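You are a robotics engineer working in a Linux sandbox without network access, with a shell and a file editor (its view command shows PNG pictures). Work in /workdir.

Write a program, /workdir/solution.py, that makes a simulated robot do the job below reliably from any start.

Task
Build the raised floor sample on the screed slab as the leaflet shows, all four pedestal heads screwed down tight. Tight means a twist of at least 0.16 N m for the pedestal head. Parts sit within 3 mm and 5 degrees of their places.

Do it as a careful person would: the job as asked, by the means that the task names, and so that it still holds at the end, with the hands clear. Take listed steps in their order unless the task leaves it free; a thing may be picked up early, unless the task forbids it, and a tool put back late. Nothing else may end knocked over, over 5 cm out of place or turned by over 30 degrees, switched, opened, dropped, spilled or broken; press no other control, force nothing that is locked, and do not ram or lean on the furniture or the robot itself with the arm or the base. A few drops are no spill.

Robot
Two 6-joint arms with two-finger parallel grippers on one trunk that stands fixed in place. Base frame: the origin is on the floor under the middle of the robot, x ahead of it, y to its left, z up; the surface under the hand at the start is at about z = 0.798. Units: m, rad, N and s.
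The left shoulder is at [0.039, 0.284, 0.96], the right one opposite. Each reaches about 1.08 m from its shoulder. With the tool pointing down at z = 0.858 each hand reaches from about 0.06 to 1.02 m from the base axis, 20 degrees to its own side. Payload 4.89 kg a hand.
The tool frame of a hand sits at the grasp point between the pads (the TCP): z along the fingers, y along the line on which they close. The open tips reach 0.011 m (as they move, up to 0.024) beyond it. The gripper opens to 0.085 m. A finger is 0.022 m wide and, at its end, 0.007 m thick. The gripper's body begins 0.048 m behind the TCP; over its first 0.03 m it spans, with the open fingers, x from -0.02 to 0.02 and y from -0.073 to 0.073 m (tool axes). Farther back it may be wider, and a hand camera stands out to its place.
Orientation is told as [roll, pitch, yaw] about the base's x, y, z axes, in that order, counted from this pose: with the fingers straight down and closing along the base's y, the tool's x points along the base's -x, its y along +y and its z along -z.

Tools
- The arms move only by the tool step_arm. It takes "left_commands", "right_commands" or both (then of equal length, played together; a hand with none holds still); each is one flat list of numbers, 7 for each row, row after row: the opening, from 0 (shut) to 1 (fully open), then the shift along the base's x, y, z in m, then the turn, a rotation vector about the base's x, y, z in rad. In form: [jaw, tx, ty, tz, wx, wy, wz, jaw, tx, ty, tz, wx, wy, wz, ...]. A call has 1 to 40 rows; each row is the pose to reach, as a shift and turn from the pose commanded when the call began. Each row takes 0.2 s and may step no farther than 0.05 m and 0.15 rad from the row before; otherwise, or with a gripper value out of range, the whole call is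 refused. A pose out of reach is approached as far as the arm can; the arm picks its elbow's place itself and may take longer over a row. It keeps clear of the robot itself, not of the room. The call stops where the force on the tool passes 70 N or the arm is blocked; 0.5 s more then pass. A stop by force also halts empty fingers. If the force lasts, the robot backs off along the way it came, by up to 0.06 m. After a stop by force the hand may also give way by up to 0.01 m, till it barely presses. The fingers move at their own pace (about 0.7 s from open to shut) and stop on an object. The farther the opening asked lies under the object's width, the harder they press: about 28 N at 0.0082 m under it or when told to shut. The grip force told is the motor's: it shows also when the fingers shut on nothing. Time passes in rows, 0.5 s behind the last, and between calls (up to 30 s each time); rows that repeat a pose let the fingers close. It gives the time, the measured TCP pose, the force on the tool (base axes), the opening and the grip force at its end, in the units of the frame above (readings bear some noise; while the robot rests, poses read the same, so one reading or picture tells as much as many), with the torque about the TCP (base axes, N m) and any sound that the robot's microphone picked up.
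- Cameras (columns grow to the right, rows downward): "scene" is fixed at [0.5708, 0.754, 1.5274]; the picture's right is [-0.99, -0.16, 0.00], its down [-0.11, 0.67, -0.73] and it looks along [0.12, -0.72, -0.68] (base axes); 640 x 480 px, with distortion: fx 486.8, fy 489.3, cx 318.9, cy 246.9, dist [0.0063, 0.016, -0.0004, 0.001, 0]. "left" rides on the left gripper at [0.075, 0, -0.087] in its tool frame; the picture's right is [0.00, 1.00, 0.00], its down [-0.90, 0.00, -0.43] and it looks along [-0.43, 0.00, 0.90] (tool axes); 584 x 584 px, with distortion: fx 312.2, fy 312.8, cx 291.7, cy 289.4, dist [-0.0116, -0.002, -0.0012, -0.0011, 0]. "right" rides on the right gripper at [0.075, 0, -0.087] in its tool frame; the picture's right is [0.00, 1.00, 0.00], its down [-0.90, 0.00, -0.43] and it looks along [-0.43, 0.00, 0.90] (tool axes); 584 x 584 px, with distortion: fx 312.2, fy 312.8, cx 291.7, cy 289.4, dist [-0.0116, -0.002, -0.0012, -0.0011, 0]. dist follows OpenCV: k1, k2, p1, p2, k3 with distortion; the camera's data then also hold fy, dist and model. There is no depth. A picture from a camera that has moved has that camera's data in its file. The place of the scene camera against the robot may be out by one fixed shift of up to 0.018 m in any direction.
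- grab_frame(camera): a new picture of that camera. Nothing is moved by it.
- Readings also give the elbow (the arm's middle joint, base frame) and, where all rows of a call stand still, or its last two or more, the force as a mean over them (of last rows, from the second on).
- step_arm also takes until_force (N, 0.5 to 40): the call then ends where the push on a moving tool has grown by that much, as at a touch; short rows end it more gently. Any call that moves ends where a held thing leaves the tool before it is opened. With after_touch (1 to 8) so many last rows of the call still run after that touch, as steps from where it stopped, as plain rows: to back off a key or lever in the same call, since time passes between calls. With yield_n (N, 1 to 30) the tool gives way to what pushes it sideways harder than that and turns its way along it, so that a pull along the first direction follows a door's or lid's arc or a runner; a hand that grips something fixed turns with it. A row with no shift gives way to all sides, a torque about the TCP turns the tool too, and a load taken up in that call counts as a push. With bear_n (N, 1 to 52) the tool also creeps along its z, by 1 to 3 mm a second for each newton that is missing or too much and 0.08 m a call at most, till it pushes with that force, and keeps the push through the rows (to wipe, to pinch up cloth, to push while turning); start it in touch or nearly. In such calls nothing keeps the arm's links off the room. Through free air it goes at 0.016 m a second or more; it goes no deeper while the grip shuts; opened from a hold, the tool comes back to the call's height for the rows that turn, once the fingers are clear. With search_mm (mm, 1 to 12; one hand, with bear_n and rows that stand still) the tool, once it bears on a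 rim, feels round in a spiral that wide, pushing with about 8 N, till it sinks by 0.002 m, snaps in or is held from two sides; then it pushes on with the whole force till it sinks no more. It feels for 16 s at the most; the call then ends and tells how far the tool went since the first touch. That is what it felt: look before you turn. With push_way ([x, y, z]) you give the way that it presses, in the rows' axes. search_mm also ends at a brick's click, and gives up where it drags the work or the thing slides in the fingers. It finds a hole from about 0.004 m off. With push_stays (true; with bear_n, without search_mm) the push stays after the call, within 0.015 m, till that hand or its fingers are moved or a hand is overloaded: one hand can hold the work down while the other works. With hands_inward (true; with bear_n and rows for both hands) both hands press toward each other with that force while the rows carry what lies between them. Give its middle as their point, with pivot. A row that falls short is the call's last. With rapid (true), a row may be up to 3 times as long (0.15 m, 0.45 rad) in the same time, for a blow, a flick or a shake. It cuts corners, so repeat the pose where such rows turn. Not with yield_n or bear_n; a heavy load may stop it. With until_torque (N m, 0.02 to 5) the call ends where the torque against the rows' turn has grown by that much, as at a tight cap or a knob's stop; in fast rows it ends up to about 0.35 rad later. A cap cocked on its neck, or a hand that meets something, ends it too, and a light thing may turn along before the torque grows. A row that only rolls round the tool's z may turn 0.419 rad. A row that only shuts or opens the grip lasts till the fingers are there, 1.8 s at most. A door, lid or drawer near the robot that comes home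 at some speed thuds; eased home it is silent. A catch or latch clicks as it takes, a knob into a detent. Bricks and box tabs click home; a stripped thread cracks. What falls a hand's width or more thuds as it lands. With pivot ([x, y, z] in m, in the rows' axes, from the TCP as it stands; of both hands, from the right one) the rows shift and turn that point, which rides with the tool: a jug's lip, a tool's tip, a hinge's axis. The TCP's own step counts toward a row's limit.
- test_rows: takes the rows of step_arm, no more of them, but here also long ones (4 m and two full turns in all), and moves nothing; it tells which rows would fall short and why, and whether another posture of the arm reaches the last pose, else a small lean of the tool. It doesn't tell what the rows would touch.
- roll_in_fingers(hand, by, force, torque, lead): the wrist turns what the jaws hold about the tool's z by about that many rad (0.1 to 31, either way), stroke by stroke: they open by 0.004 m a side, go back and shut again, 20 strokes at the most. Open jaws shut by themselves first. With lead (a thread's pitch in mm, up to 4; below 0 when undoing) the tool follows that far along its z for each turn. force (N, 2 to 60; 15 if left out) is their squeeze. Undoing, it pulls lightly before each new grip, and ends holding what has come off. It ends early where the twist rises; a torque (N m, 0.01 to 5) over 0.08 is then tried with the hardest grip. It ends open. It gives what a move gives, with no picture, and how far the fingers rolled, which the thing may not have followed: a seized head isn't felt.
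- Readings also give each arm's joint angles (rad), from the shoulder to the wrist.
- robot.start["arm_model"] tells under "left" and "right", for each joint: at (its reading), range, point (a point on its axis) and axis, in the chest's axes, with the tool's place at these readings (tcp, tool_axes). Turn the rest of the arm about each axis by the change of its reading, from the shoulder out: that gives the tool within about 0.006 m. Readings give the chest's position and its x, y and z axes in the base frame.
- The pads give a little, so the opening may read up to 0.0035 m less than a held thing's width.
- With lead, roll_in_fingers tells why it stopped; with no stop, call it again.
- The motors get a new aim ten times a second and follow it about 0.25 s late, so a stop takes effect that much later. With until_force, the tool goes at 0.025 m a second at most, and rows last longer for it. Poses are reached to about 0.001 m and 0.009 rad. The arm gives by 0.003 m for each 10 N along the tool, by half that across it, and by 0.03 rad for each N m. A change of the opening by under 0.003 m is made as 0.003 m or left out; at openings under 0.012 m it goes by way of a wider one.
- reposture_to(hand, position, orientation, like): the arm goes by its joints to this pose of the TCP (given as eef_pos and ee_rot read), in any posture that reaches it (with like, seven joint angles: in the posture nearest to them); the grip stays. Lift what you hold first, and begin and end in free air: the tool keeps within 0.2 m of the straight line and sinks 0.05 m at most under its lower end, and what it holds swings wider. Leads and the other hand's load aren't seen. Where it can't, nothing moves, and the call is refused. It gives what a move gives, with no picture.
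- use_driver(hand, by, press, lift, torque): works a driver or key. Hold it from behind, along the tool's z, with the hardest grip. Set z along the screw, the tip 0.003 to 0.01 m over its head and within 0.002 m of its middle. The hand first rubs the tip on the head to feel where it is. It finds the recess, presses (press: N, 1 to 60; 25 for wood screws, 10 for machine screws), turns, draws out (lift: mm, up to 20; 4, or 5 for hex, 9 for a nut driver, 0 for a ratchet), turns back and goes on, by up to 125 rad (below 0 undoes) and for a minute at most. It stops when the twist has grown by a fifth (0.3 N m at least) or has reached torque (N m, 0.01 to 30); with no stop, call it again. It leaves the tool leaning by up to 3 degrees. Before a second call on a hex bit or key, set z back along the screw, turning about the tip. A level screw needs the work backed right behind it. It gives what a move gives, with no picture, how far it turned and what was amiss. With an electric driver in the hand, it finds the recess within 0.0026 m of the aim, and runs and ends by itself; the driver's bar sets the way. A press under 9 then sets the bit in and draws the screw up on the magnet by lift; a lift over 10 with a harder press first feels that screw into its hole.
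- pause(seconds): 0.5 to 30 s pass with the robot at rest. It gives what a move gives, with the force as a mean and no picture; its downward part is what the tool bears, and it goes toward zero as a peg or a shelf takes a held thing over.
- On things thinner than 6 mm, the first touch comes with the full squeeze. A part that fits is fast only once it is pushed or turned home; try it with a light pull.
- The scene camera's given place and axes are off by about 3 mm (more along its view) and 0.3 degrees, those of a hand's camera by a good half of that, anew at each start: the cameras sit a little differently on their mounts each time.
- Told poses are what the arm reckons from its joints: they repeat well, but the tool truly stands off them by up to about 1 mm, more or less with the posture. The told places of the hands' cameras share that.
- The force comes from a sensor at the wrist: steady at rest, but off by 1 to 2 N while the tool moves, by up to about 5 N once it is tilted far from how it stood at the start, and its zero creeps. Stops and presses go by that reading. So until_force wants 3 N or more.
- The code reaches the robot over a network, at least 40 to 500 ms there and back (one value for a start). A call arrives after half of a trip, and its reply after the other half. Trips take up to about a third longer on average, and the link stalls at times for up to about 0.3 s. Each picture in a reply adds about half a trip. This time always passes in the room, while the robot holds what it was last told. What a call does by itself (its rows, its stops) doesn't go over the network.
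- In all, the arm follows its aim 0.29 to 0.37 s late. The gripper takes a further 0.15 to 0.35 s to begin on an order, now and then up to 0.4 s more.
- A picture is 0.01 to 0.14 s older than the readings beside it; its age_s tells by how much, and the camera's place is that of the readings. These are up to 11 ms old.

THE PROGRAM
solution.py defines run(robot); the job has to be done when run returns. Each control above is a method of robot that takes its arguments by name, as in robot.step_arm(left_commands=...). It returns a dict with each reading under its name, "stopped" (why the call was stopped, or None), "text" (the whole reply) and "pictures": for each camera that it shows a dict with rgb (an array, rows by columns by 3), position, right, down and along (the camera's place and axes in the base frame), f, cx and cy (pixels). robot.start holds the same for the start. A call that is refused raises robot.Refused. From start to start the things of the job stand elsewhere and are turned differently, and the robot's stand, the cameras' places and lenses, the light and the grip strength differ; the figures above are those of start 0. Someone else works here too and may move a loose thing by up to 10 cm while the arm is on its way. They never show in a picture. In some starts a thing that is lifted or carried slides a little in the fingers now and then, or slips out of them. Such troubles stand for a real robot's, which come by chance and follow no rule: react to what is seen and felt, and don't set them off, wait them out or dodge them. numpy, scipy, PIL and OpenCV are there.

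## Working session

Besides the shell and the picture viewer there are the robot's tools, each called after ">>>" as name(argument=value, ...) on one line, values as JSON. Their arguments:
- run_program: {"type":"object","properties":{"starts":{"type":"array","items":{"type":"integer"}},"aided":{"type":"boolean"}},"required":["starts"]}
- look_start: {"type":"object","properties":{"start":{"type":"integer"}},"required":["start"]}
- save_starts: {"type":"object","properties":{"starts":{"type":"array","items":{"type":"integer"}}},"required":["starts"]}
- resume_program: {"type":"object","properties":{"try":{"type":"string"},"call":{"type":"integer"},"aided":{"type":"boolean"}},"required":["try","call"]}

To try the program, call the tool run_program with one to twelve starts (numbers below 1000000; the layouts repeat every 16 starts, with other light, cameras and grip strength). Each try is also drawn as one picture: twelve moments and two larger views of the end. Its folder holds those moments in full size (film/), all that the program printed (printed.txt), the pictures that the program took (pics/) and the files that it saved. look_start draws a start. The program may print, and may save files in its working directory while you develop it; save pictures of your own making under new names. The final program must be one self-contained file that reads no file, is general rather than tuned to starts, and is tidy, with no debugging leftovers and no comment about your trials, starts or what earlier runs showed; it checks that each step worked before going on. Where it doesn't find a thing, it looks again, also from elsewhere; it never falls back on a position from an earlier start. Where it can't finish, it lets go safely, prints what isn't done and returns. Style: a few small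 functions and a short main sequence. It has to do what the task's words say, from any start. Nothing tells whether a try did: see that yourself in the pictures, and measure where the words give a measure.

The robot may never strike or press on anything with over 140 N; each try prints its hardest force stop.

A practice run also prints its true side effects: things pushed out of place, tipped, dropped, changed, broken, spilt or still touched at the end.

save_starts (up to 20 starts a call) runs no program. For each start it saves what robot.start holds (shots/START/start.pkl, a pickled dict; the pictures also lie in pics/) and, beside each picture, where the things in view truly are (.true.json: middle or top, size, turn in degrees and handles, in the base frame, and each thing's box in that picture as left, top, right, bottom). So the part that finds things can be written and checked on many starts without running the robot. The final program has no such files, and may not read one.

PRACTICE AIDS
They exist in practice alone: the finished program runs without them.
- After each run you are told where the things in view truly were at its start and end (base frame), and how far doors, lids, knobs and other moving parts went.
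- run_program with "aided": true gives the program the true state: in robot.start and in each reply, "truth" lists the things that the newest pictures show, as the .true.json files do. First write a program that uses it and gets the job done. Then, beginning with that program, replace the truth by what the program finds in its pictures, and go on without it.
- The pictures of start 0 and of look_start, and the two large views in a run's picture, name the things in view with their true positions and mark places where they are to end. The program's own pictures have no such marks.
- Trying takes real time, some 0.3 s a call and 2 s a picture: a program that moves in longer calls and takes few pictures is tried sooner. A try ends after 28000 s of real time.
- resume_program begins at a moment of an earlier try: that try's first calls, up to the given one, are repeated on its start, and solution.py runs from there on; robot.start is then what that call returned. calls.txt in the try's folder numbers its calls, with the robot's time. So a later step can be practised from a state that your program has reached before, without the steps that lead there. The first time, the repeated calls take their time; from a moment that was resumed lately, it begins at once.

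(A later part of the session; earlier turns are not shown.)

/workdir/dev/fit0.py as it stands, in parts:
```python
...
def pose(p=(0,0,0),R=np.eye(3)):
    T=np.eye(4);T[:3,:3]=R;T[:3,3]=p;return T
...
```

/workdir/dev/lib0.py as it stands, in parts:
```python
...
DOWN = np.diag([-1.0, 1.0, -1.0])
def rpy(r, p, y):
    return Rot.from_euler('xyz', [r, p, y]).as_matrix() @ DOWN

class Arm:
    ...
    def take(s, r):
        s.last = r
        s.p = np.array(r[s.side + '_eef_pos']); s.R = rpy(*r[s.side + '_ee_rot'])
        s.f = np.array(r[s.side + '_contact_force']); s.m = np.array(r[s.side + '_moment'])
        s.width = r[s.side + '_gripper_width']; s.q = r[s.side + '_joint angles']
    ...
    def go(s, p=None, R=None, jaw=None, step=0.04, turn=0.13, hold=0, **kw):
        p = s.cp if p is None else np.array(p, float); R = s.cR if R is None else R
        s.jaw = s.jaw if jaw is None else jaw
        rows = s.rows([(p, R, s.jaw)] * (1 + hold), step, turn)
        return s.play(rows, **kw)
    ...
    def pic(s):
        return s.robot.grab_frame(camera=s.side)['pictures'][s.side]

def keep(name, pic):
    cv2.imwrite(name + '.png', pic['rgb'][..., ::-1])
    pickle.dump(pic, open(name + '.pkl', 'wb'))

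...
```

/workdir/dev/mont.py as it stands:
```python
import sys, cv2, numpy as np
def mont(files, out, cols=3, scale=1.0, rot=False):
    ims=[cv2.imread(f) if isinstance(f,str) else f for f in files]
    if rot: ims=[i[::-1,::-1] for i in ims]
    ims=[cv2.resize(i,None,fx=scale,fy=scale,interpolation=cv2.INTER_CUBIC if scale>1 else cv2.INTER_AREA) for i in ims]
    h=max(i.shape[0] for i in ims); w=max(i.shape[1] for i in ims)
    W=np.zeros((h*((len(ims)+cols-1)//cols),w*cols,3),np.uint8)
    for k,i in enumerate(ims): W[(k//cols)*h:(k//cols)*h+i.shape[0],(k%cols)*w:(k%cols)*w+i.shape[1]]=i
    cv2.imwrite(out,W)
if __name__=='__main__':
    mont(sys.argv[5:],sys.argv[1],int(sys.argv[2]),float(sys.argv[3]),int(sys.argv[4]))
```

View /workdir/my/a.png

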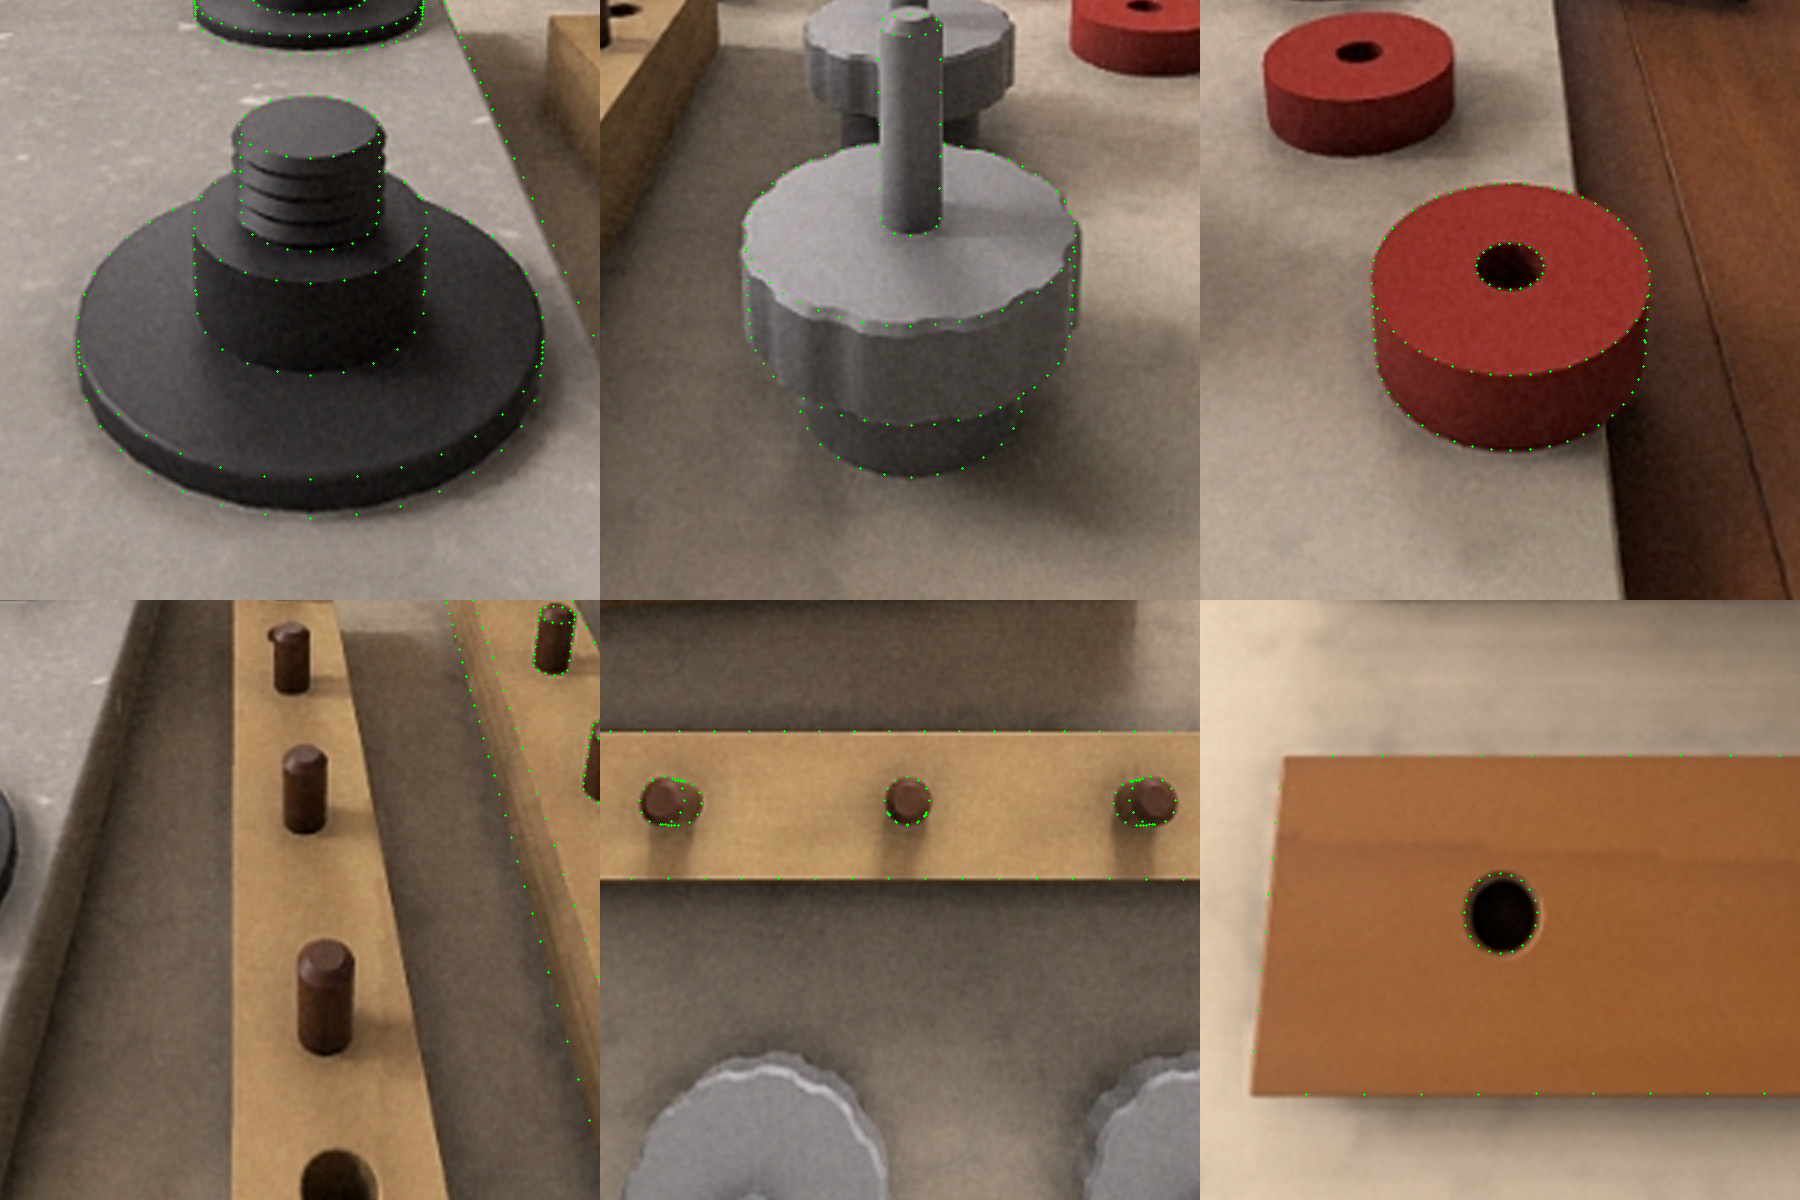

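```bash
cd /workdir; cat >> dev/lib0.py <<'E'

def say(a, tag, r=None):
    r = r or a.last
    extra = [l for l in r['text'].split('\n') if not l.startswith(('left_', 'right_', 'chest', 'clock', 'truth')) and 'joints allow' not in l]
    print(tag, 't', r['clock'], a.p, np.round(r[a.side + '_ee_rot'], 3), 'F', a.f, 'M', a.m, 'w', a.width, r[a.side + '_finger_force'], r['stopped'], extra)
def truth(arm, name, near):
    r = arm.robot.grab_frame(camera=arm.side)
    ts = [t for t in r['truth'] if name in t['name']]
    if ts:
        t = min(ts, key=lambda t: np.linalg.norm(np.array(t['centre']) - near))
        print('   TRUTH', t['name'], t['centre'], t['yaw'], t['tilt'], t['foot_top_z']); return t
def sync(a, r):
    a.take(r); a.cp, a.cR = a.p.copy(), a.R.copy(); a.jaw = min(1, a.width / 0.085)
E
cat > dev/e1.py <<'E'
def run(robot):
    L, R = Arm(robot, 'left'), Arm(robot, 'right')
    L.go([0.45, 0.45, 1.1])
    for hx, sx, off in ((0.677, 0.639, 0.0), (0.752, 0.765, 0.002)):
        R.go([hx, -0.226, 0.93], DOWN, jaw=0.75); R.go([hx, -0.226, 0.839], step=0.02, hold=1); say(R, 'at head')
        R.go(jaw=0.0); say(R, 'shut')
        R.go([hx, -0.226, 0.92]); say(R, 'lift'); truth(R, 'head', R.p)
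        R.go([sx + off, -0.025, 0.92]); R.go([sx + off, -0.025, 0.894], hold=2); say(R, 'over'); truth(R, 'head', R.p)
        R.go([sx + off, -0.025, 0.87], step=0.002, until_force=5); say(R, 'touch'); truth(R, 'head', R.p)
        R.go(hold=5, bear_n=6); say(R, 'bear'); truth(R, 'head', R.p)
        for k in range(5):
            r = robot.roll_in_fingers(hand='right', by=6.28, force=15, torque=0.25, lead=3.0); sync(R, r); say(R, 'roll'); truth(R, 'head', R.p)
            if k == 0: print(r.keys())
        R.go([sx, -0.025, 0.95], jaw=0.75); R.go(R=DOWN); truth(R, 'head', R.p)
E
cat dev/lib0.py dev/e1.py > solution.py
```

```text
(no output)
```

>>> run_program(starts=[15], aided=true)

```text
start 15: the program ran to its end; ended at 304 s after 51 calls; force stops 0; side effects: none; picture: runs/004_start15/film.png
truly, at the start (base frame, m): rubber pad middle [0.801, -0.288, 0.813], turned -11.0 degrees; rubber pad middle [0.871, -0.269, 0.813], turned -119.0 degrees; rubber pad middle [0.738, -0.318, 0.813], turned -121.0 degrees; rubber pad middle [0.879, -0.06, 0.813], turned 76.0 degrees; pegged batten middle [0.652, -0.105, 0.826], turned 94.0 degrees; pegged batten middle [0.702, -0.162, 0.826], turned -90.0 degrees; drilled floorboard middle [0.587, 0.302, 0.814], turned -90.0 degrees; drilled floorboard middle [0.656, 0.302, 0.814], turned -90.0 degrees; drilled floorboard middle [0.725, 0.302, 0.814], turned -90.0 degrees; drilled floorboard middle [0.794, 0.302, 0.814], turned -90.0 degrees; drilled floorboard middle [0.863, 0.302, 0.814], turned -91.0 degrees; pedestal head middle [0.881, -0.366, 0.815], turned -93.0 degrees; pedestal head middle [0.677, -0.226, 0.834], turned -90.0 degrees; pedestal head middle [0.752, -0.226, 0.834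], turned -90.0 degrees; pedestal head middle [0.863, -0.152, 0.829], turned -142.0 degrees; screed slab middle [0.702, 0.05, 0.832], turned -90.0 degrees
truly, at the end (base frame, m): rubber pad middle [0.801, -0.288, 0.813], turned -11.0 degrees; rubber pad middle [0.871, -0.269, 0.813], turned -119.0 degrees; rubber pad middle [0.738, -0.318, 0.813], turned -121.0 degrees; rubber pad middle [0.879, -0.06, 0.813], turned 76.0 degrees; pegged batten middle [0.652, -0.105, 0.826], turned 94.0 degrees; pegged batten middle [0.702, -0.162, 0.826], turned -90.0 degrees; drilled floorboard middle [0.587, 0.302, 0.814], turned -90.0 degrees; drilled floorboard middle [0.656, 0.302, 0.814], turned -90.0 degrees; drilled floorboard middle [0.725, 0.302, 0.814], turned -90.0 degrees; drilled floorboard middle [0.794, 0.302, 0.814], turned -90.0 degrees; drilled floorboard middle [0.863, 0.302, 0.814], turned -91.0 degrees; pedestal head middle [0.881, -0.366, 0.815], turned -93.0 degrees; pedestal head middle [0.639, -0.025, 0.872], turned -88.0 degrees; pedestal head middle [0.765, -0.025, 0.872], turned 179.0 degrees; pedestal head middle [0.898, -0.198, 0.829], turned -52.0 degrees; screed slab middle [0.702, 0.05, 0.832], turned -90.0 degrees
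6 0.02] w 0.0441 29.9 stopped in row 7 (right hand): the force on the tool changed by as much as was asked; the commanded pose now lies on the row's line, as far along as the tool got ["stopped in row 7 (right hand): the force on the tool changed by as much as was asked; the commanded pose now lies on the row's line, as far along as the tool got"]
   TRUTH pedestal head [0.767, -0.025, 0.882] -90.0 3 [0.854, 0.91]
bear t 171.9 [ 0.7663 -0.0248  0.8864] [ 0.    -0.002  0.   ] F [-3.3 -1.8  5.5] M [0.02 0.06 0.02] w 0.0441 30.3 None []
   TRUTH pedestal head [0.767, -0.025, 0.882] -90.0 3 [0.854, 0.91]
roll t 202.5 [ 0.7659 -0.0255  0.8838] [ 0.004 -0.011  0.   ] F [ 0.3 -0.7  0.7] M [0.12 0.06 0.01] w 0.0642 0.1 None ['fingers rolled: 6.283', 'strokes: 4']
   TRUTH pedestal head [0.766, -0.025, 0.879] -90.0 0 [0.852, 0.906]
dict_keys(['stopped', 'text', 'clock', 'left_eef_pos', 'left_ee_rot', 'left_contact_force', 'left_mean force', 'left_moment', 'left_gripper_width', 'left_finger_force', 'left_joint angles', 'left_elbow', 'right_eef_pos', 'right_ee_rot', 'right_contact_force', 'right_mean force', 'right_moment', 'right_gripper_width', 'right_finger_force', 'right_joint angles', 'right_elbow', 'chest position', 'chest axes', 'fingers rolled', 'strokes', 'truth', 'pictures'])
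roll t 234.1 [ 0.7662 -0.0252  0.8814] [-0.005 -0.016  0.005] F [ 0.1 -0.8  0.2] M [ 0.12  0.01 -0.01] w 0.0642 0.1 None ['fingers rolled: 6.283', 'strokes: 4']
   TRUTH pedestal head [0.766, -0.025, 0.876] -90.0 0 [0.849, 0.903]
roll t 266.6 [ 0.7655 -0.0255  0.8784] [-0.007 -0.021  0.009] F [ 0.  -0.4  0.9] M [0.05 0.01 0.02] w 0.0642 0.2 None ['fingers rolled: 6.283', 'strokes: 4']
   TRUTH pedestal head [0.766, -0.025, 0.873] -90.0 0 [0.846, 0.9]
roll t 283.9 [ 0.7657 -0.0253  0.8776] [ 0.003 -0.011 -1.613] F [ 0.  -0.6  0.6] M [ 0.1   0.01 -0.01] w 0.0638 0.0 the twist at the wrist rose to the torque asked for ['fingers rolled: 1.414', 'strokes: 3', 'stopped: the twist at the wrist rose to the torque asked for']
   TRUTH pedestal head [0.766, -0.025, 0.872] -177.0 0 [0.845, 0.899]
roll t 297.7 [ 0.7657 -0.0252  0.8778] [ 0.004 -0.012 -1.696] F [ 0.4 -0.7  0.7] M [0.12 0.06 0.  ] w 0.0638 0.0 the twist at the wrist rose to the torque asked for ['fingers rolled: 0.017', 'strokes: 2', 'stopped: the twist at the wrist rose to the torque asked for']
   TRUTH pedestal head [0.765, -0.025, 0.872] 179.0 0 [0.845, 0.899]
   TRUTH pedestal head [0.765, -0.025, 0.872] 179.0 0 [0.845, 0.899]
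```

```bash
cd /workdir; cat $(ls -d runs/* | tail -1)/printed.txt
```

```text
at head t 6.8 [ 0.6771 -0.2255  0.8387] [0. 0. 0.] F [ 0.4 -0.2  0.8] M [0.04 0.06 0.01] w 0.0638 0.0 None []
shut t 9.2 [ 0.6772 -0.2255  0.839 ] [0. 0. 0.] F [ 0.3 -0.3  0.7] M [0.04 0.04 0.01] w 0.0441 29.5 None []
lift t 10.7 [ 0.6771 -0.2255  0.9204] [0. 0. 0.] F [ 0.1 -0.5  0.4] M [ 0.08  0.01 -0.03] w 0.0441 29.7 None []
   TRUTH pedestal head [0.677, -0.225, 0.915] -90.0 0 [0.888, 0.942]
over t 15.0 [ 0.6392 -0.0243  0.894 ] [0. 0. 0.] F [ 0.2 -0.2  0.8] M [0.03 0.03 0.  ] w 0.0441 29.8 None []
   TRUTH pedestal head [0.639, -0.024, 0.889] -90.0 0 [0.862, 0.916]
touch t 17.7 [ 0.639  -0.0251  0.8858] [-0.002  0.     0.   ] F [-0.7 -0.1  1.1] M [-0.09 -0.08  0.  ] w 0.0441 30.0 stopped in row 6 (right hand): the force on the tool changed by as much as was asked; the commanded pose now lies on the row's line, as far along as the tool got ["stopped in row 6 (right hand): the force on the tool changed by as much as was asked; the commanded pose now lies on the row's line, as far along as the tool got"]
   TRUTH pedestal head [0.639, -0.025, 0.881] -90.0 0 [0.854, 0.908]
bear t 20.5 [ 0.639  -0.0251  0.8858] [-0.002 -0.002  0.   ] F [-1.4 -0.6  5.2] M [-0.06 -0.04 -0.01] w 0.0441 30.0 None []
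   TRUTH pedestal head [0.639, -0.025, 0.881] -90.0 0 [0.854, 0.908]
roll t 51.1 [ 0.6387 -0.0249  0.8833] [ 0.002 -0.003  0.005] F [ 0.6 -0.6  0.6] M [ 0.09  0.06 -0.01] w 0.0642 0.0 None ['fingers rolled: 6.283', 'strokes: 4']
   TRUTH pedestal head [0.639, -0.025, 0.878] -89.0 0 [0.851, 0.905]
dict_keys(['stopped', 'text', 'clock', 'left_eef_pos', 'left_ee_rot', 'left_contact_force', 'left_mean force', 'left_moment', 'left_gripper_width', 'left_finger_force', 'left_joint angles', 'left_elbow', 'right_eef_pos', 'right_ee_rot', 'right_contact_force', 'right_mean force', 'right_moment', 'right_gripper_width', 'right_finger_force', 'right_joint angles', 'right_elbow', 'chest position', 'chest axes', 'fingers rolled', 'strokes', 'truth', 'pictures'])
roll t 82.9 [ 0.6387 -0.025   0.8808] [-0.007 -0.012  0.012] F [-0.3 -0.4  0.7] M [ 0.06 -0.03 -0.02] w 0.0642 0.0 None ['fingers rolled: 6.283', 'strokes: 4']
   TRUTH pedestal head [0.639, -0.025, 0.875] -89.0 0 [0.848, 0.902]
roll t 122.4 [ 0.639  -0.0247  0.8784] [-0.01  -0.005  0.07 ] F [ 0.1 -0.4  0.8] M [0.06 0.02 0.  ] w 0.0642 0.0 the twist at the wrist rose to the torque asked for ['fingers rolled: 5.445', 'strokes: 5', 'stopped: the twist at the wrist rose to the torque asked for']
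   TRUTH pedestal head [0.639, -0.025, 0.872] -87.0 0 [0.845, 0.899]
roll t 136.2 [ 0.639  -0.0248  0.8788] [-0.009 -0.005  0.021] F [ 0.3 -0.3  0.5] M [0.04 0.05 0.  ] w 0.0642 0.0 the twist at the wrist rose to the torque asked for ['fingers rolled: 0.017', 'strokes: 2', 'stopped: the twist at the wrist rose to the torque asked for']
   TRUTH pedestal head [0.639, -0.025, 0.872] -88.0 0 [0.845, 0.899]
roll t 150.0 [ 0.639  -0.025   0.8795] [-0.007 -0.005 -0.031] F [ 0.3 -0.3  0.4] M [ 0.03  0.06 -0.01] w 0.0642 0.0 the twist at the wrist rose to the torque asked for ['fingers rolled: 0.017', 'strokes: 2', 'stopped: the twist at the wrist rose to the torque asked for']
   TRUTH pedestal head [0.639, -0.025, 0.872] -88.0 0 [0.845, 0.899]
   TRUTH pedestal head [0.639, -0.025, 0.872] -88.0 0 [0.845, 0.899]
at head t 158.0 [ 0.7519 -0.2256  0.8384] [ 0.    -0.002  0.   ] F [-0.5 -0.4  0.8] M [ 0.07 -0.07  0.01] w 0.0642 0.0 None []
shut t 160.5 [ 0.7519 -0.2256  0.8386] [ 0.    -0.002  0.   ] F [-0.5 -0.3  0.8] M [ 0.05 -0.06  0.01] w 0.0441 29.6 None []
lift t 162.1 [ 0.752  -0.2259  0.9198] [ 0.    -0.002  0.   ] F [ 0.4 -0.6  0.1] M [ 0.1   0.06 -0.01] w 0.0441 29.7 None []
   TRUTH pedestal head [0.752, -0.226, 0.915] -90.0 0 [0.888, 0.942]
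over t 166.3 [ 0.7668 -0.0251  0.8933] [ 0.    -0.002  0.   ] F [ 0.2 -0.2  0.5] M [0.05 0.02 0.02] w 0.0441 29.2 None []
   TRUTH pedestal head [0.767, -0.025, 0.889] -90.0 0 [0.862, 0.916]
touch t 169.1 [ 0.7662 -0.0249  0.8865] [ 0.    -0.002  0.   ] F [-0.1 -0.3  1.9] M [0.04 0.06 0.02] w 0.0441 29.9 stopped in row 7 (right hand): the force on the tool changed by as much as was asked; the commanded pose now lies on the row's line, as far along as the tool got ["stopped in row 7 (right hand): the force on the tool changed by as much as was asked; the commanded pose now lies on the row's line, as far along as the tool got"]
   TRUTH pedestal head [0.767, -0.025, 0.882] -90.0 3 [0.854, 0.91]
bear t 171.9 [ 0.7663 -0.0248  0.8864] [ 0.    -0.002  0.   ] F [-3.3 -1.8  5.5] M [0.02 0.06 0.02] w 0.0441 30.3 None []
   TRUTH pedestal head [0.767, -0.025, 0.882] -90.0 3 [0.854, 0.91]
roll t 202.5 [ 0.7659 -0.0255  0.8838] [ 0.004 -0.011  0.   ] F [ 0.3 -0.7  0.7] M [0.12 0.06 0.01] w 0.0642 0.1 None ['fingers rolled: 6.283', 'strokes: 4']
   TRUTH pedestal head [0.766, -0.025, 0.879] -90.0 0 [0.852, 0.906]
dict_keys(['stopped', 'text', 'clock', 'left_eef_pos', 'left_ee_rot', 'left_contact_force', 'left_mean force', 'left_moment', 'left_gripper_width', 'left_finger_force', 'left_joint angles', 'left_elbow', 'right_eef_pos', 'right_ee_rot', 'right_contact_force', 'right_mean force', 'right_moment', 'right_gripper_width', 'right_finger_force', 'right_joint angles', 'right_elbow', 'chest position', 'chest axes', 'fingers rolled', 'strokes', 'truth', 'pictures'])
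roll t 234.1 [ 0.7662 -0.0252  0.8814] [-0.005 -0.016  0.005] F [ 0.1 -0.8  0.2] M [ 0.12  0.01 -0.01] w 0.0642 0.1 None ['fingers rolled: 6.283', 'strokes: 4']
   TRUTH pedestal head [0.766, -0.025, 0.876] -90.0 0 [0.849, 0.903]
roll t 266.6 [ 0.7655 -0.0255  0.8784] [-0.007 -0.021  0.009] F [ 0.  -0.4  0.9] M [0.05 0.01 0.02] w 0.0642 0.2 None ['fingers rolled: 6.283', 'strokes: 4']
   TRUTH pedestal head [0.766, -0.025, 0.873] -90.0 0 [0.846, 0.9]
roll t 283.9 [ 0.7657 -0.0253  0.8776] [ 0.003 -0.011 -1.613] F [ 0.  -0.6  0.6] M [ 0.1   0.01 -0.01] w 0.0638 0.0 the twist at the wrist rose to the torque asked for ['fingers rolled: 1.414', 'strokes: 3', 'stopped: the twist at the wrist rose to the torque asked for']
   TRUTH pedestal head [0.766, -0.025, 0.872] -177.0 0 [0.845, 0.899]
roll t 297.7 [ 0.7657 -0.0252  0.8778] [ 0.004 -0.012 -1.696] F [ 0.4 -0.7  0.7] M [0.12 0.06 0.  ] w 0.0638 0.0 the twist at the wrist rose to the torque asked for ['fingers rolled: 0.017', 'strokes: 2', 'stopped: the twist at the wrist rose to the torque asked for']
   TRUTH pedestal head [0.765, -0.025, 0.872] 179.0 0 [0.845, 0.899]
   TRUTH pedestal head [0.765, -0.025, 0.872] 179.0 0 [0.845, 0.899]
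```

```bash
cd /workdir; sed -i 's/r\[.stopped.\], extra)/str(r["stopped"])[:40], [e[:200] for e in extra if not e.startswith("stopped in")])/' dev/lib0.py; cat > dev/e1.py <<'E'
def run(robot):
    L, R = Arm(robot, 'left'), Arm(robot, 'right')
    for (px, py), sx, off in (((0.801, -0.288), 0.639, 0.0), ((0.871, -0.269), 0.765, 0.0015)):
        R.go([px, py, 0.96], DOWN, jaw=0.7); R.go([px, py, 0.832], step=0.03, hold=1)
        R.go(jaw=0.0); say(R, 'shut')
        R.go([px, py, 0.95]);
        R.go([sx + off, -0.025, 0.95]); R.go([sx + off, -0.025, 0.930], hold=2); say(R, 'over'); truth(R, 'pad', R.p); keep(f'pad{sx}', R.pic())
        R.go([sx + off, -0.025, 0.89], step=0.004, until_force=6); say(R, 'touch'); truth(R, 'pad', R.p)
        R.go(hold=5, bear_n=12); say(R, 'bear'); truth(R, 'pad', R.p)
        R.go(jaw=0.7); R.go([sx, -0.025, 0.96]); truth(R, 'pad', R.p)
    Y = rpy(0, 0, 0)
    R.go([0.702, -0.162, 0.96], Y, jaw=0.5); R.go([0.702, -0.162, 0.836], step=0.03, hold=1); keep('bat0', R.pic())
    R.go(jaw=0.0); say(R, 'shut')
    R.go([0.702, -0.162, 0.96]); R.go([0.703, -0.025, 0.96]); R.go([0.703, -0.025, 0.934], hold=2); say(R, 'over'); truth(R, 'batt', R.p); keep('bat1', R.pic())
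    R.go([0.703, -0.025, 0.90], step=0.004, until_force=6); say(R, 'touch'); truth(R, 'batt', R.p)
    R.go(hold=5, bear_n=12); say(R, 'bear'); truth(R, 'batt', R.p)
    R.go(jaw=0.5); R.go([0.702, -0.025, 1.0]); truth(R, 'batt', R.p); keep('bat2', R.pic())
    R.go([0.5, -0.4, 1.1])
    Y = rpy(0, 0, -np.pi / 2)
    L.go([0.656, 0.302, 0.96], Y, jaw=0.65); L.go([0.656, 0.302, 0.839], step=0.03, hold=1); keep('brd0', L.pic())
    L.go(jaw=0.0); say(L, 'shut')
    L.go([0.656, 0.302, 0.99]); L.go([0.702, 0.05, 0.99]); L.go([0.702, 0.05, 0.960], hold=2); say(L, 'over'); truth(L, 'floorb', L.p); keep('brd1', L.pic())
    L.go([0.702, 0.05, 0.93], step=0.004, until_force=6); say(L, 'touch'); truth(L, 'floorb', L.p); keep('brd2', L.pic())
    L.go([0.702, 0.05, 0.99], step=0.01); truth(L, 'floorb', L.p); truth(L, 'batt', L.p)
E
cat dev/lib0.py dev/e1.py > solution.py
```

```text
(no output)
```

>>> resume_program(try="runs/004_start15", call=51, aided=true)

```text
start 15: the program ran to its end; ended at 399 s after 63 calls; force stops 0; side effects: rf board2 is still touched; picture: runs/005_start15/film.png
truly, at the start (base frame, m): rubber pad middle [0.801, -0.288, 0.813], turned -11.0 degrees; rubber pad middle [0.871, -0.269, 0.813], turned -119.0 degrees; rubber pad middle [0.738, -0.318, 0.813], turned -121.0 degrees; rubber pad middle [0.879, -0.06, 0.813], turned 76.0 degrees; pegged batten middle [0.652, -0.105, 0.826], turned 94.0 degrees; pegged batten middle [0.702, -0.162, 0.826], turned -90.0 degrees; drilled floorboard middle [0.587, 0.302, 0.814], turned -90.0 degrees; drilled floorboard middle [0.656, 0.302, 0.814], turned -90.0 degrees; drilled floorboard middle [0.725, 0.302, 0.814], turned -90.0 degrees; drilled floorboard middle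 [0.794, 0.302, 0.814], turned -90.0 degrees; drilled floorboard middle [0.863, 0.302, 0.814], turned -91.0 degrees; pedestal head middle [0.881, -0.366, 0.815], turned -93.0 degrees; pedestal head middle [0.677, -0.226, 0.834], turned -90.0 degrees; pedestal head middle [0.752, -0.226, 0.834], turned -90.0 degrees; pedestal head middle [0.863, -0.152, 0.829], turned -142.0 degrees; screed slab middle [0.702, 0.05, 0.832], turned -90.0 degrees
truly, at the end (base frame, m): rubber pad middle [0.639, -0.025, 0.877], turned -12.0 degrees; rubber pad middle [0.766, -0.025, 0.877], turned -119.0 degrees; rubber pad middle [0.738, -0.318, 0.813], turned -121.0 degrees; rubber pad middle [0.879, -0.06, 0.813], turned 76.0 degrees; pegged batten middle [0.652, -0.105, 0.826], turned 94.0 degrees; pegged batten middle [0.702, -0.025, 0.903], turned -90.0 degrees; drilled floorboard middle [0.587, 0.302, 0.814], turned -90.0 degrees; drilled floorboard middle [0.702, 0.05, 0.964], turned -90.0 degrees; drilled floorboard middle [0.725, 0.302, 0.814], turned -90.0 degrees; drilled floorboard middle [0.794, 0.302, 0.814], turned -90.0 degrees; drilled floorboard middle [0.863, 0.302, 0.814], turned -91.0 degrees; pedestal head middle [0.881, -0.366, 0.815], turned -93.0 degrees; pedestal head middle [0.64, -0.025, 0.872], turned -88.0 degrees; pedestal head middle [0.766, -0.025, 0.872], turned 179.0 degrees; pedestal head middle [0.898, -0.198, 0.829], turned -52.0 degrees; screed slab middle [0.702, 0.05, 0.832], turned -90.0 degrees
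871, 0.883]
bear t 323.9 [ 0.6392 -0.0251  0.8957] [ 0.001 -0.002  0.002] F [-1.8 -2.1 11.6] M [0.08 0.09 0.02] w 0.0372 29.7 None []
   TRUTH rubber pad [0.639, -0.025, 0.877] -12.0 0 [0.871, 0.883]
   TRUTH rubber pad [0.639, -0.025, 0.877] -12.0 0 [0.871, 0.883]
shut t 335.7 [ 0.8712 -0.2684  0.8303] [0.    0.    0.002] F [1.3 0.1 8.2] M [ 0.15 -0.05 -0.04] w 0.0353 29.5 None []
over t 341.2 [ 0.7664 -0.0249  0.925 ] [0.    0.002 0.002] F [ 0.5 -1.1  0.3] M [0.16 0.07 0.  ] w 0.0353 29.2 None []
   TRUTH rubber pad [0.766, -0.025, 0.908] -119.0 0 [0.902, 0.914]
touch t 343.9 [ 0.7664 -0.0249  0.9208] [0.    0.003 0.002] F [ 0.3 -0.9  0.8] M [0.09 0.1  0.  ] w 0.0353 29.1 stopped in row 3 (right hand): the force []
   TRUTH rubber pad [0.766, -0.025, 0.904] -119.0 0 [0.897, 0.91]
bear t 346.6 [ 0.7663 -0.0248  0.901 ] [0.    0.003 0.002] F [ 0.  -0.2  0.2] M [ 0.05 -0.01  0.  ] w 0.038 29.4 None []
   TRUTH rubber pad [0.766, -0.025, 0.884] -119.0 0 [0.878, 0.89]
   TRUTH rubber pad [0.766, -0.025, 0.877] -119.0 0 [0.871, 0.883]
shut t 357.3 [ 0.7015 -0.162   0.8356] [ 0.     0.002 -0.007] F [ 0.  -0.8  0.8] M [0.1  0.07 0.04] w 0.0258 30.2 None []
over t 362.4 [ 0.7028 -0.0249  0.9338] [ 0.     0.004 -0.007] F [ 0.1 -0.9 -0.4] M [ 0.14  0.   -0.01] w 0.0258 29.7 None []
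   TRUTH pegged batten [0.703, -0.025, 0.925] -90.0 0 [0.905, 0.944]
touch t 365.3 [ 0.7027 -0.025   0.926 ] [ 0.     0.004 -0.007] F [ 0.1 -1.   0. ] M [0.1  0.04 0.  ] w 0.0258 30.1 stopped in row 4 (right hand): the force []
   TRUTH pegged batten [0.703, -0.025, 0.917] -90.0 0 [0.897, 0.936]
bear t 368.0 [ 0.7027 -0.0248  0.9116] [ 0.     0.    -0.004] F [-1.6 -1.7 10.7] M [0.04 0.21 0.08] w 0.0258 30.5 None []
   TRUTH pegged batten [0.703, -0.025, 0.902] -90.0 0 [0.883, 0.922]
   TRUTH pegged batten [0.703, -0.025, 0.903] -90.0 0 [0.883, 0.922]
shut t 384.9 [0.6565 0.3014 0.839 ] [-0.003 -0.002 -1.571] F [-0.1 -0.3  0.1] M [ 0.02 -0.02  0.01] w 0.0388 29.7 None []
over t 390.6 [0.7019 0.0504 0.9593] [-0.002 -0.002 -1.571] F [ 0.4 -0.4 -1.2] M [0.03 0.05 0.01] w 0.0388 29.5 None []
   TRUTH drilled floorboard [0.702, 0.05, 0.935] -90.0 0 [0.927, 0.943]
touch t 394.3 [0.7028 0.0502 0.9317] [ 0.    -0.011 -1.572] F [-1.1  1.1  3.9] M [-0.16 -0.07 -0.04] w 0.0388 29.8 None []
   TRUTH drilled floorboard [0.703, 0.05, 0.907] -90.0 7 [0.888, 0.927]
   TRUTH drilled floorboard [0.702, 0.05, 0.964] -90.0 6 [0.945, 0.983]
   TRUTH pegged batten [0.702, -0.025, 0.903] -90.0 0 [0.883, 0.922]
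```

```bash
cd /workdir; cd $(ls -d runs/* | tail -1); head -n -12 printed.txt; python3 ../../dev/mont.py ../../my/a.png 3 1 1 pad0.639.png bat[012].png brd[12].png
```

```text
shut t 311.1 [ 0.8012 -0.2877  0.8324] [0.001 0.    0.002] F [-0.3 -0.7  1.3] M [ 0.15 -0.05  0.  ] w 0.0346 29.9 None []
over t 316.8 [ 0.6389 -0.0247  0.9305] [ 0.001 -0.002  0.002] F [ 0.3 -0.7  0.6] M [0.11 0.04 0.01] w 0.0346 30.3 None []
   TRUTH rubber pad [0.639, -0.025, 0.911] -12.0 0 [0.905, 0.917]
touch t 321.1 [ 0.6392 -0.0251  0.8957] [0.001 0.    0.002] F [ 0.1 -0.5  1. ] M [ 0.1  -0.03  0.02] w 0.0372 29.5 stopped in row 11 (right hand): the forc []
   TRUTH rubber pad [0.639, -0.025, 0.877] -12.0 0 [0.871, 0.883]
bear t 323.9 [ 0.6392 -0.0251  0.8957] [ 0.001 -0.002  0.002] F [-1.8 -2.1 11.6] M [0.08 0.09 0.02] w 0.0372 29.7 None []
   TRUTH rubber pad [0.639, -0.025, 0.877] -12.0 0 [0.871, 0.883]
   TRUTH rubber pad [0.639, -0.025, 0.877] -12.0 0 [0.871, 0.883]
shut t 335.7 [ 0.8712 -0.2684  0.8303] [0.    0.    0.002] F [1.3 0.1 8.2] M [ 0.15 -0.05 -0.04] w 0.0353 29.5 None []
over t 341.2 [ 0.7664 -0.0249  0.925 ] [0.    0.002 0.002] F [ 0.5 -1.1  0.3] M [0.16 0.07 0.  ] w 0.0353 29.2 None []
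   TRUTH rubber pad [0.766, -0.025, 0.908] -119.0 0 [0.902, 0.914]
touch t 343.9 [ 0.7664 -0.0249  0.9208] [0.    0.003 0.002] F [ 0.3 -0.9  0.8] M [0.09 0.1  0.  ] w 0.0353 29.1 stopped in row 3 (right hand): the force []
   TRUTH rubber pad [0.766, -0.025, 0.904] -119.0 0 [0.897, 0.91]
bear t 346.6 [ 0.7663 -0.0248  0.901 ] [0.    0.003 0.002] F [ 0.  -0.2  0.2] M [ 0.05 -0.01  0.  ] w 0.038 29.4 None []
   TRUTH rubber pad [0.766, -0.025, 0.884] -119.0 0 [0.878, 0.89]
   TRUTH rubber pad [0.766, -0.025, 0.877] -119.0 0 [0.871, 0.883]
shut t 357.3 [ 0.7015 -0.162   0.8356] [ 0.     0.002 -0.007] F [ 0.  -0.8  0.8] M [0.1  0.07 0.04] w 0.0258 30.2 None []
over t 362.4 [ 0.7028 -0.0249  0.9338] [ 0.     0.004 -0.007] F [ 0.1 -0.9 -0.4] M [ 0.14  0.   -0.01] w 0.0258 29.7 None []
   TRUTH pegged batten [0.703, -0.025, 0.925] -90.0 0 [0.905, 0.944]
```

View /workdir/my/a.png

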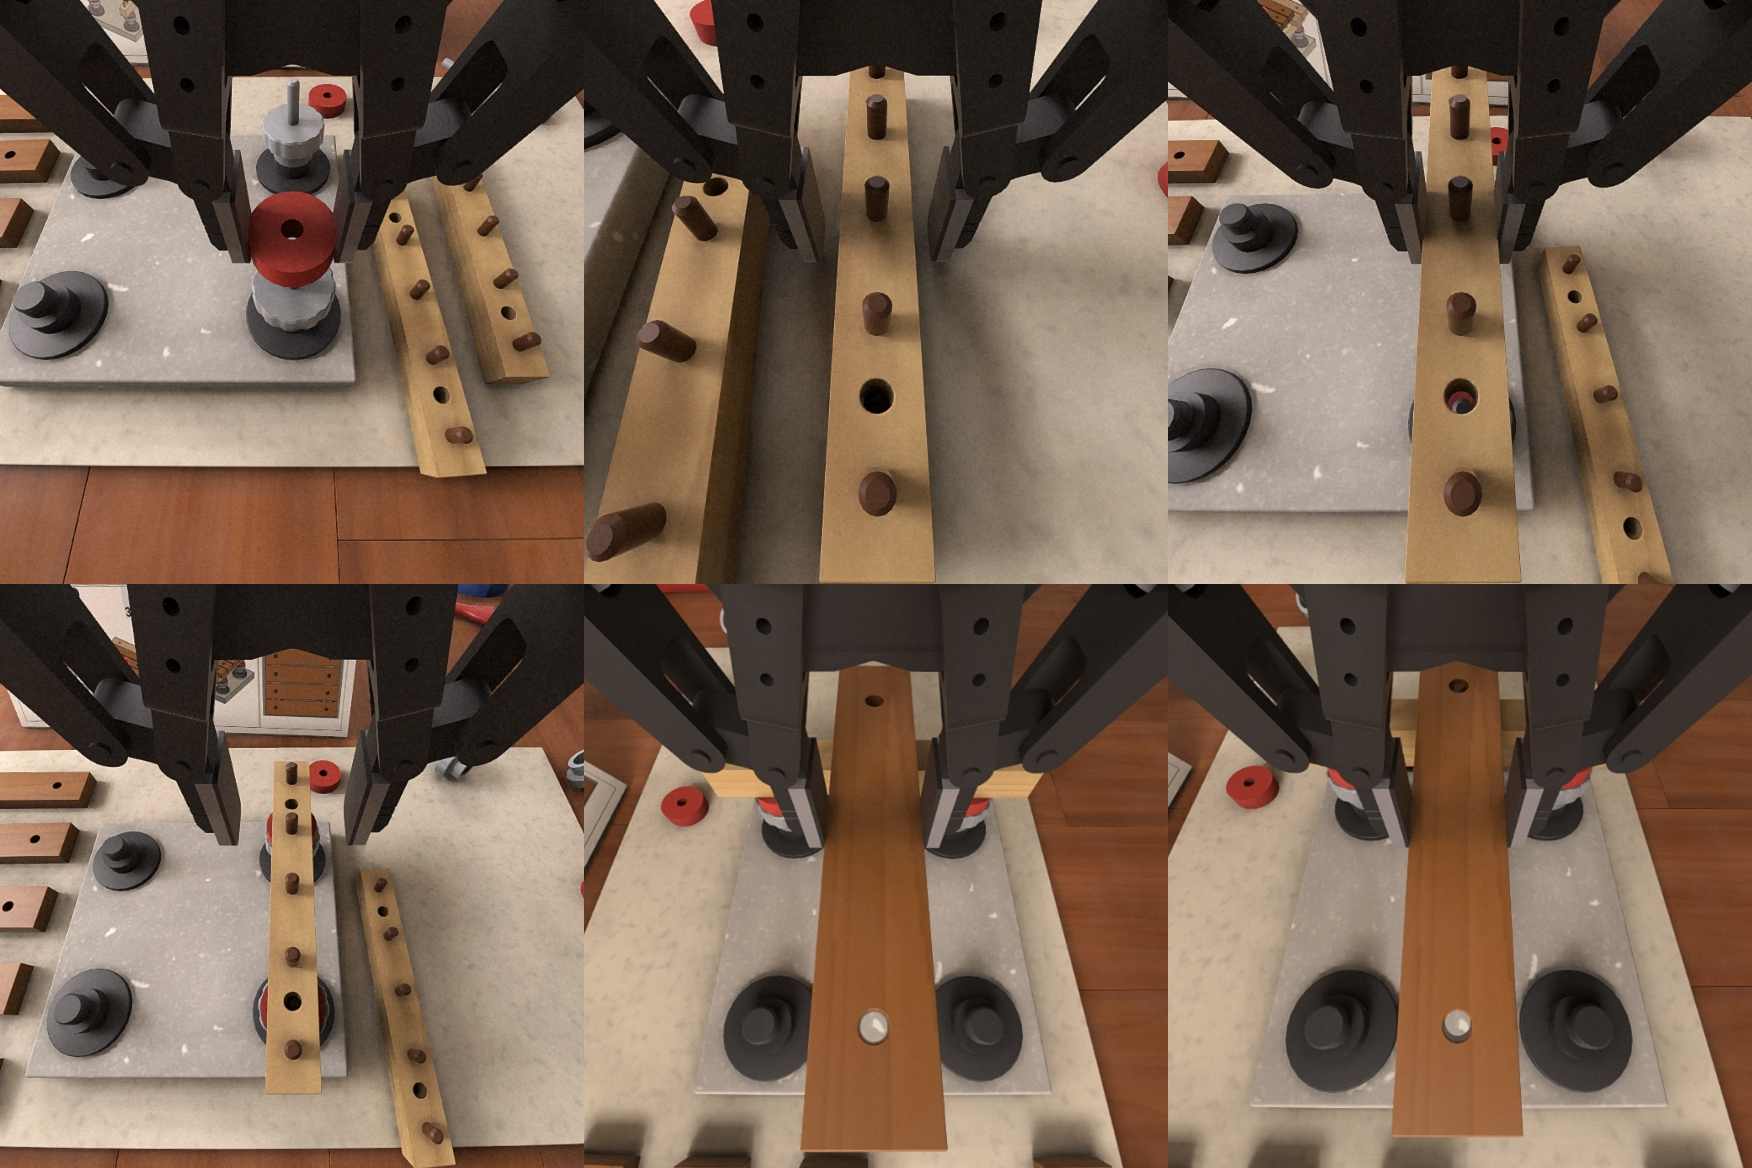

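```bash
cd /workdir; mkdir -p src; cat > src/10_geometry.py <<'E'
# ---------------------------------------------------------------- geometry

X, Y, Z = np.eye(3)
DOWN = np.diag([-1.0, 1.0, -1.0, 1.0])      # the tool with its fingers straight down
inv, norm = np.linalg.inv, np.linalg.norm


def shift(*v):
    T = np.eye(4)
    T[:3, 3] = np.ravel(v)
    return T


def turn(vector):
    T = np.eye(4)
    T[:3, :3] = cv2.Rodrigues(np.asarray(vector, float))[0]
    return T


def place(T, points):
    return np.asarray(points) @ T[:3, :3].T + T[:3, 3]


def rotvec(T):
    return Rotation.from_matrix(T[:3, :3]).as_rotvec()


def swing(a, b):
    """The least turn that takes the unit vector a to b."""
    axis = np.cross(a, b)
    return turn(axis / max(norm(axis), 1e-12) * np.arctan2(norm(axis), a @ b))


def heading(v):
    return np.arctan2(v[1], v[0])


def angle(a, b):
    return np.arccos(np.clip(a @ b, -1, 1))


E
cat > src/30_arm.py <<'E'
# ---------------------------------------------------------------- the arms

class Arm:
    """One arm: its readings, its reach and its moves."""

    def __init__(self, robot, side):
        self.robot, self.side = robot, side
        model = robot.start["arm_model"][side]
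        point, axis = np.array(model["point"]), np.array(model["axis"])
        self.base = point[0] + robot.start["chest position"]
        self.offset = (point[6] - point[0]) @ axis[1]
        self.span = sum(norm(np.cross(point[b] - point[a], axis[1])) for a, b in ((1, 3), (3, 4)))
        self.link = abs((point[6] - point[5]) @ axis[5])
        self.hand = abs((model["tcp"] - point[5]) @ axis[6])
        self.mount = np.eye(4)              # the camera's true pose in its told one
        self.read(robot.start)
        self.jaw = self.width

    def read(self, reply):
        get = lambda name: reply[f"{self.side}_{name}"]
        R = np.eye(4)
        R[:3, :3] = Rotation.from_euler("xyz", get("ee_rot")).as_matrix()
        self.pose = shift(get("eef_pos")) @ R @ DOWN
        self.force, self.width = np.array(get("contact_force")), get("gripper_width")
        return reply

    def posture(self, T):
        """A tool pose as shoulder pan, wrist reach and height, and wrist pitch, tilt and roll."""
        w = T[:3, 3] - self.hand * T[:3, 2] - self.base
        pan = heading(w) - np.arcsin(np.clip(self.offset / norm(w[:2]), -1, 1))
        R = (turn(-pan * Z) @ T @ DOWN)[:3, :3]
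        pitch, tilt, roll = np.arctan2(R[0, 2], R[2, 2]), -np.arcsin(R[1, 2]), np.arctan2(R[1, 0], R[1, 1])
        out = w[0] * np.cos(pan) + w[1] * np.sin(pan) - self.link * np.cos(pitch)
        return np.array([pan, out, w[2] + self.link * np.sin(pitch), pitch, tilt, roll])

    def wrist(self, posture):
        pan, out, up, pitch = posture[:4]
        return shift(self.base) @ turn(pan * Z) @ shift(out, self.offset, up) @ turn(pitch * Y)

    def tool(self, posture):
        tilt, roll = posture[4:]
        return (self.wrist(posture) @ shift(self.link * X) @ turn(tilt * X) @ turn(roll * Z)
                @ shift(-self.hand * Z) @ DOWN)

    def spare(self, T):
        """How much reach is left at this pose; below zero it can't be taken."""
        _, out, up, pitch, tilt, roll = self.posture(T)
        if abs(roll) > 2.9 or abs(tilt) > 1.15 or abs(pitch) > 1.15 or out < 0.2:
            return -1.0
        return self.span - 0.003 - np.hypot(out, up)

    def line(self, start, goal, step=0.03):
        """The rows of a straight move."""
        d, w = goal[:3, 3] - start[:3, 3], rotvec(goal @ inv(start))
        n = int(max(norm(d) / step, norm(w) / 0.12)) + 1
        return [shift(start[:3, 3] + d * k) @ turn(w * k) @ shift(-start[:3, 3]) @ start
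                for k in np.arange(1, n + 1) / n]

    def arc(self, start, goal):
        """The rows of a move that stays within the arm's reach and the wrist's range."""
        a, b = self.posture(start), self.posture(goal)
        n = 1
        while True:
            rows = [start] + [self.tool(a + (b - a) * k) for k in np.arange(1, n + 1) / n]
            if all(norm(q[:3, 3] - p[:3, 3]) < 0.046 and norm(rotvec(q @ inv(p))) < 0.14
                   for p, q in zip(rows, rows[1:])):
                return rows[1:]
            n += 1 + n // 8

    def play(self, rows, **options):
        """Goes through these tool poses; tells whether the move was stopped."""
        origin = self.pose
        while rows:
            turns = [rotvec(T @ inv(origin)) for T in rows[:40]]
            n = next((k for k, w in enumerate(turns) if norm(w) > 2.9), len(turns))
            flat = [float(v) for T, w in zip(rows[:n], turns)
                    for v in (np.clip(self.jaw / OPEN, 0, 1), *(T[:3, 3] - origin[:3, 3]), *w)]
            if self.read(self.robot.step_arm(**{f"{self.side}_commands": flat}, **options))["stopped"]:
                return True
            origin, rows = rows[n - 1], rows[n:]
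        return False

    def move(self, goal, step=0.03, **options):
        return self.play(self.line(self.pose, goal, step) + [goal], **options)

    def grip(self, opening):
        self.jaw = opening
        self.play([self.pose] * 2)

    def raised(self, T, height):
        """This pose lifted to a height, and drawn in as far as the reach demands."""
        posture = self.posture(shift(max(height - T[2, 3], 0) * Z) @ T)
        posture[1] = min(posture[1], np.sqrt((self.span - 0.01) ** 2 - posture[2] ** 2))
        return self.tool(posture)

    def travel(self, goal, height=None):
        """Goes up, across and down to a pose."""
        height = height or TRAVEL_Z
        stops = [self.pose, self.raised(self.pose, height), self.raised(goal, height), goal]
        return self.play([T for a, b in zip(stops, stops[1:]) for T in self.arc(a, b)] + [goal])

    def viewpoint(self, target, distance, yaw=0.0, lean=0.0):
        """A pose from which the camera looks down on a point, leaning as the reach demands."""
        away = heading(target - self.base)
        for pitch in np.arange(lean, 1.0, 0.05):
            T = (shift(target) @ turn(away * Z) @ turn(-pitch * Y) @ turn(yaw * Z) @ DOWN
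                 @ shift(0.14 * distance, 0, -distance) @ shift(-CAMERA))
            if self.spare(T) > 0.01:
                break
        return T


E
cat > src/00_head.py <<'E'
import cv2
import numpy as np
from scipy.spatial.transform import Rotation

OPEN = 0.085
TRAVEL_Z = 1.0
CAMERA = np.array([0.075, 0.0, -0.087])

E
cat > dev/e1.py <<'E'
import pickle
def run(robot):
    L, R = Arm(robot, 'left'), Arm(robot, 'right')
    data = []
    def snap(a, tag):
        r = robot.grab_frame(camera=a.side)
        data.append(dict(tag=tag, side=a.side, pic=r['pictures'][a.side], tool=a.pose, width=a.width, truth=r.get('truth')))
    slab = np.array([t for t in robot.start['truth'] if 'slab' in t['name']][0]['centre'])
    park = lambda a: shift(0.42, np.sign(a.base[1]) * 0.5, 1.1) @ DOWN
    R.travel(park(R))
    for a in (L, R):
        s = np.sign(a.base[1])
        for x, y in ((0.48, 0.42), (0.68, 0.42), (0.9, 0.42), (0.9, 0.14), (0.68, 0.14), (0.48, 0.14)):
            t = np.array([x, s * y, 0.81])
            T = a.viewpoint(t, 0.34, -heading(t - a.base)); a.travel(T); snap(a, 'survey')
        for yaw, lean in ((0, 0.6), (0, 0), (1.6, 0), (2.7, 0.0), (-1.6, 0.1)):
            T = a.viewpoint(slab, 0.25, yaw, lean); st = a.travel(T); snap(a, 'cal')
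            print(a.side, st, np.round((a.pose - T)[:3, 3] * 1000, 1), np.round(rotvec(a.pose @ inv(T)), 3), round(a.spare(T), 3))
        a.travel(park(a))
    pickle.dump(data, open('data.pkl', 'wb'))
E
cat src/00_head.py src/10_geometry.py src/30_arm.py dev/e1.py > solution.py
```

```text
(no output)
```

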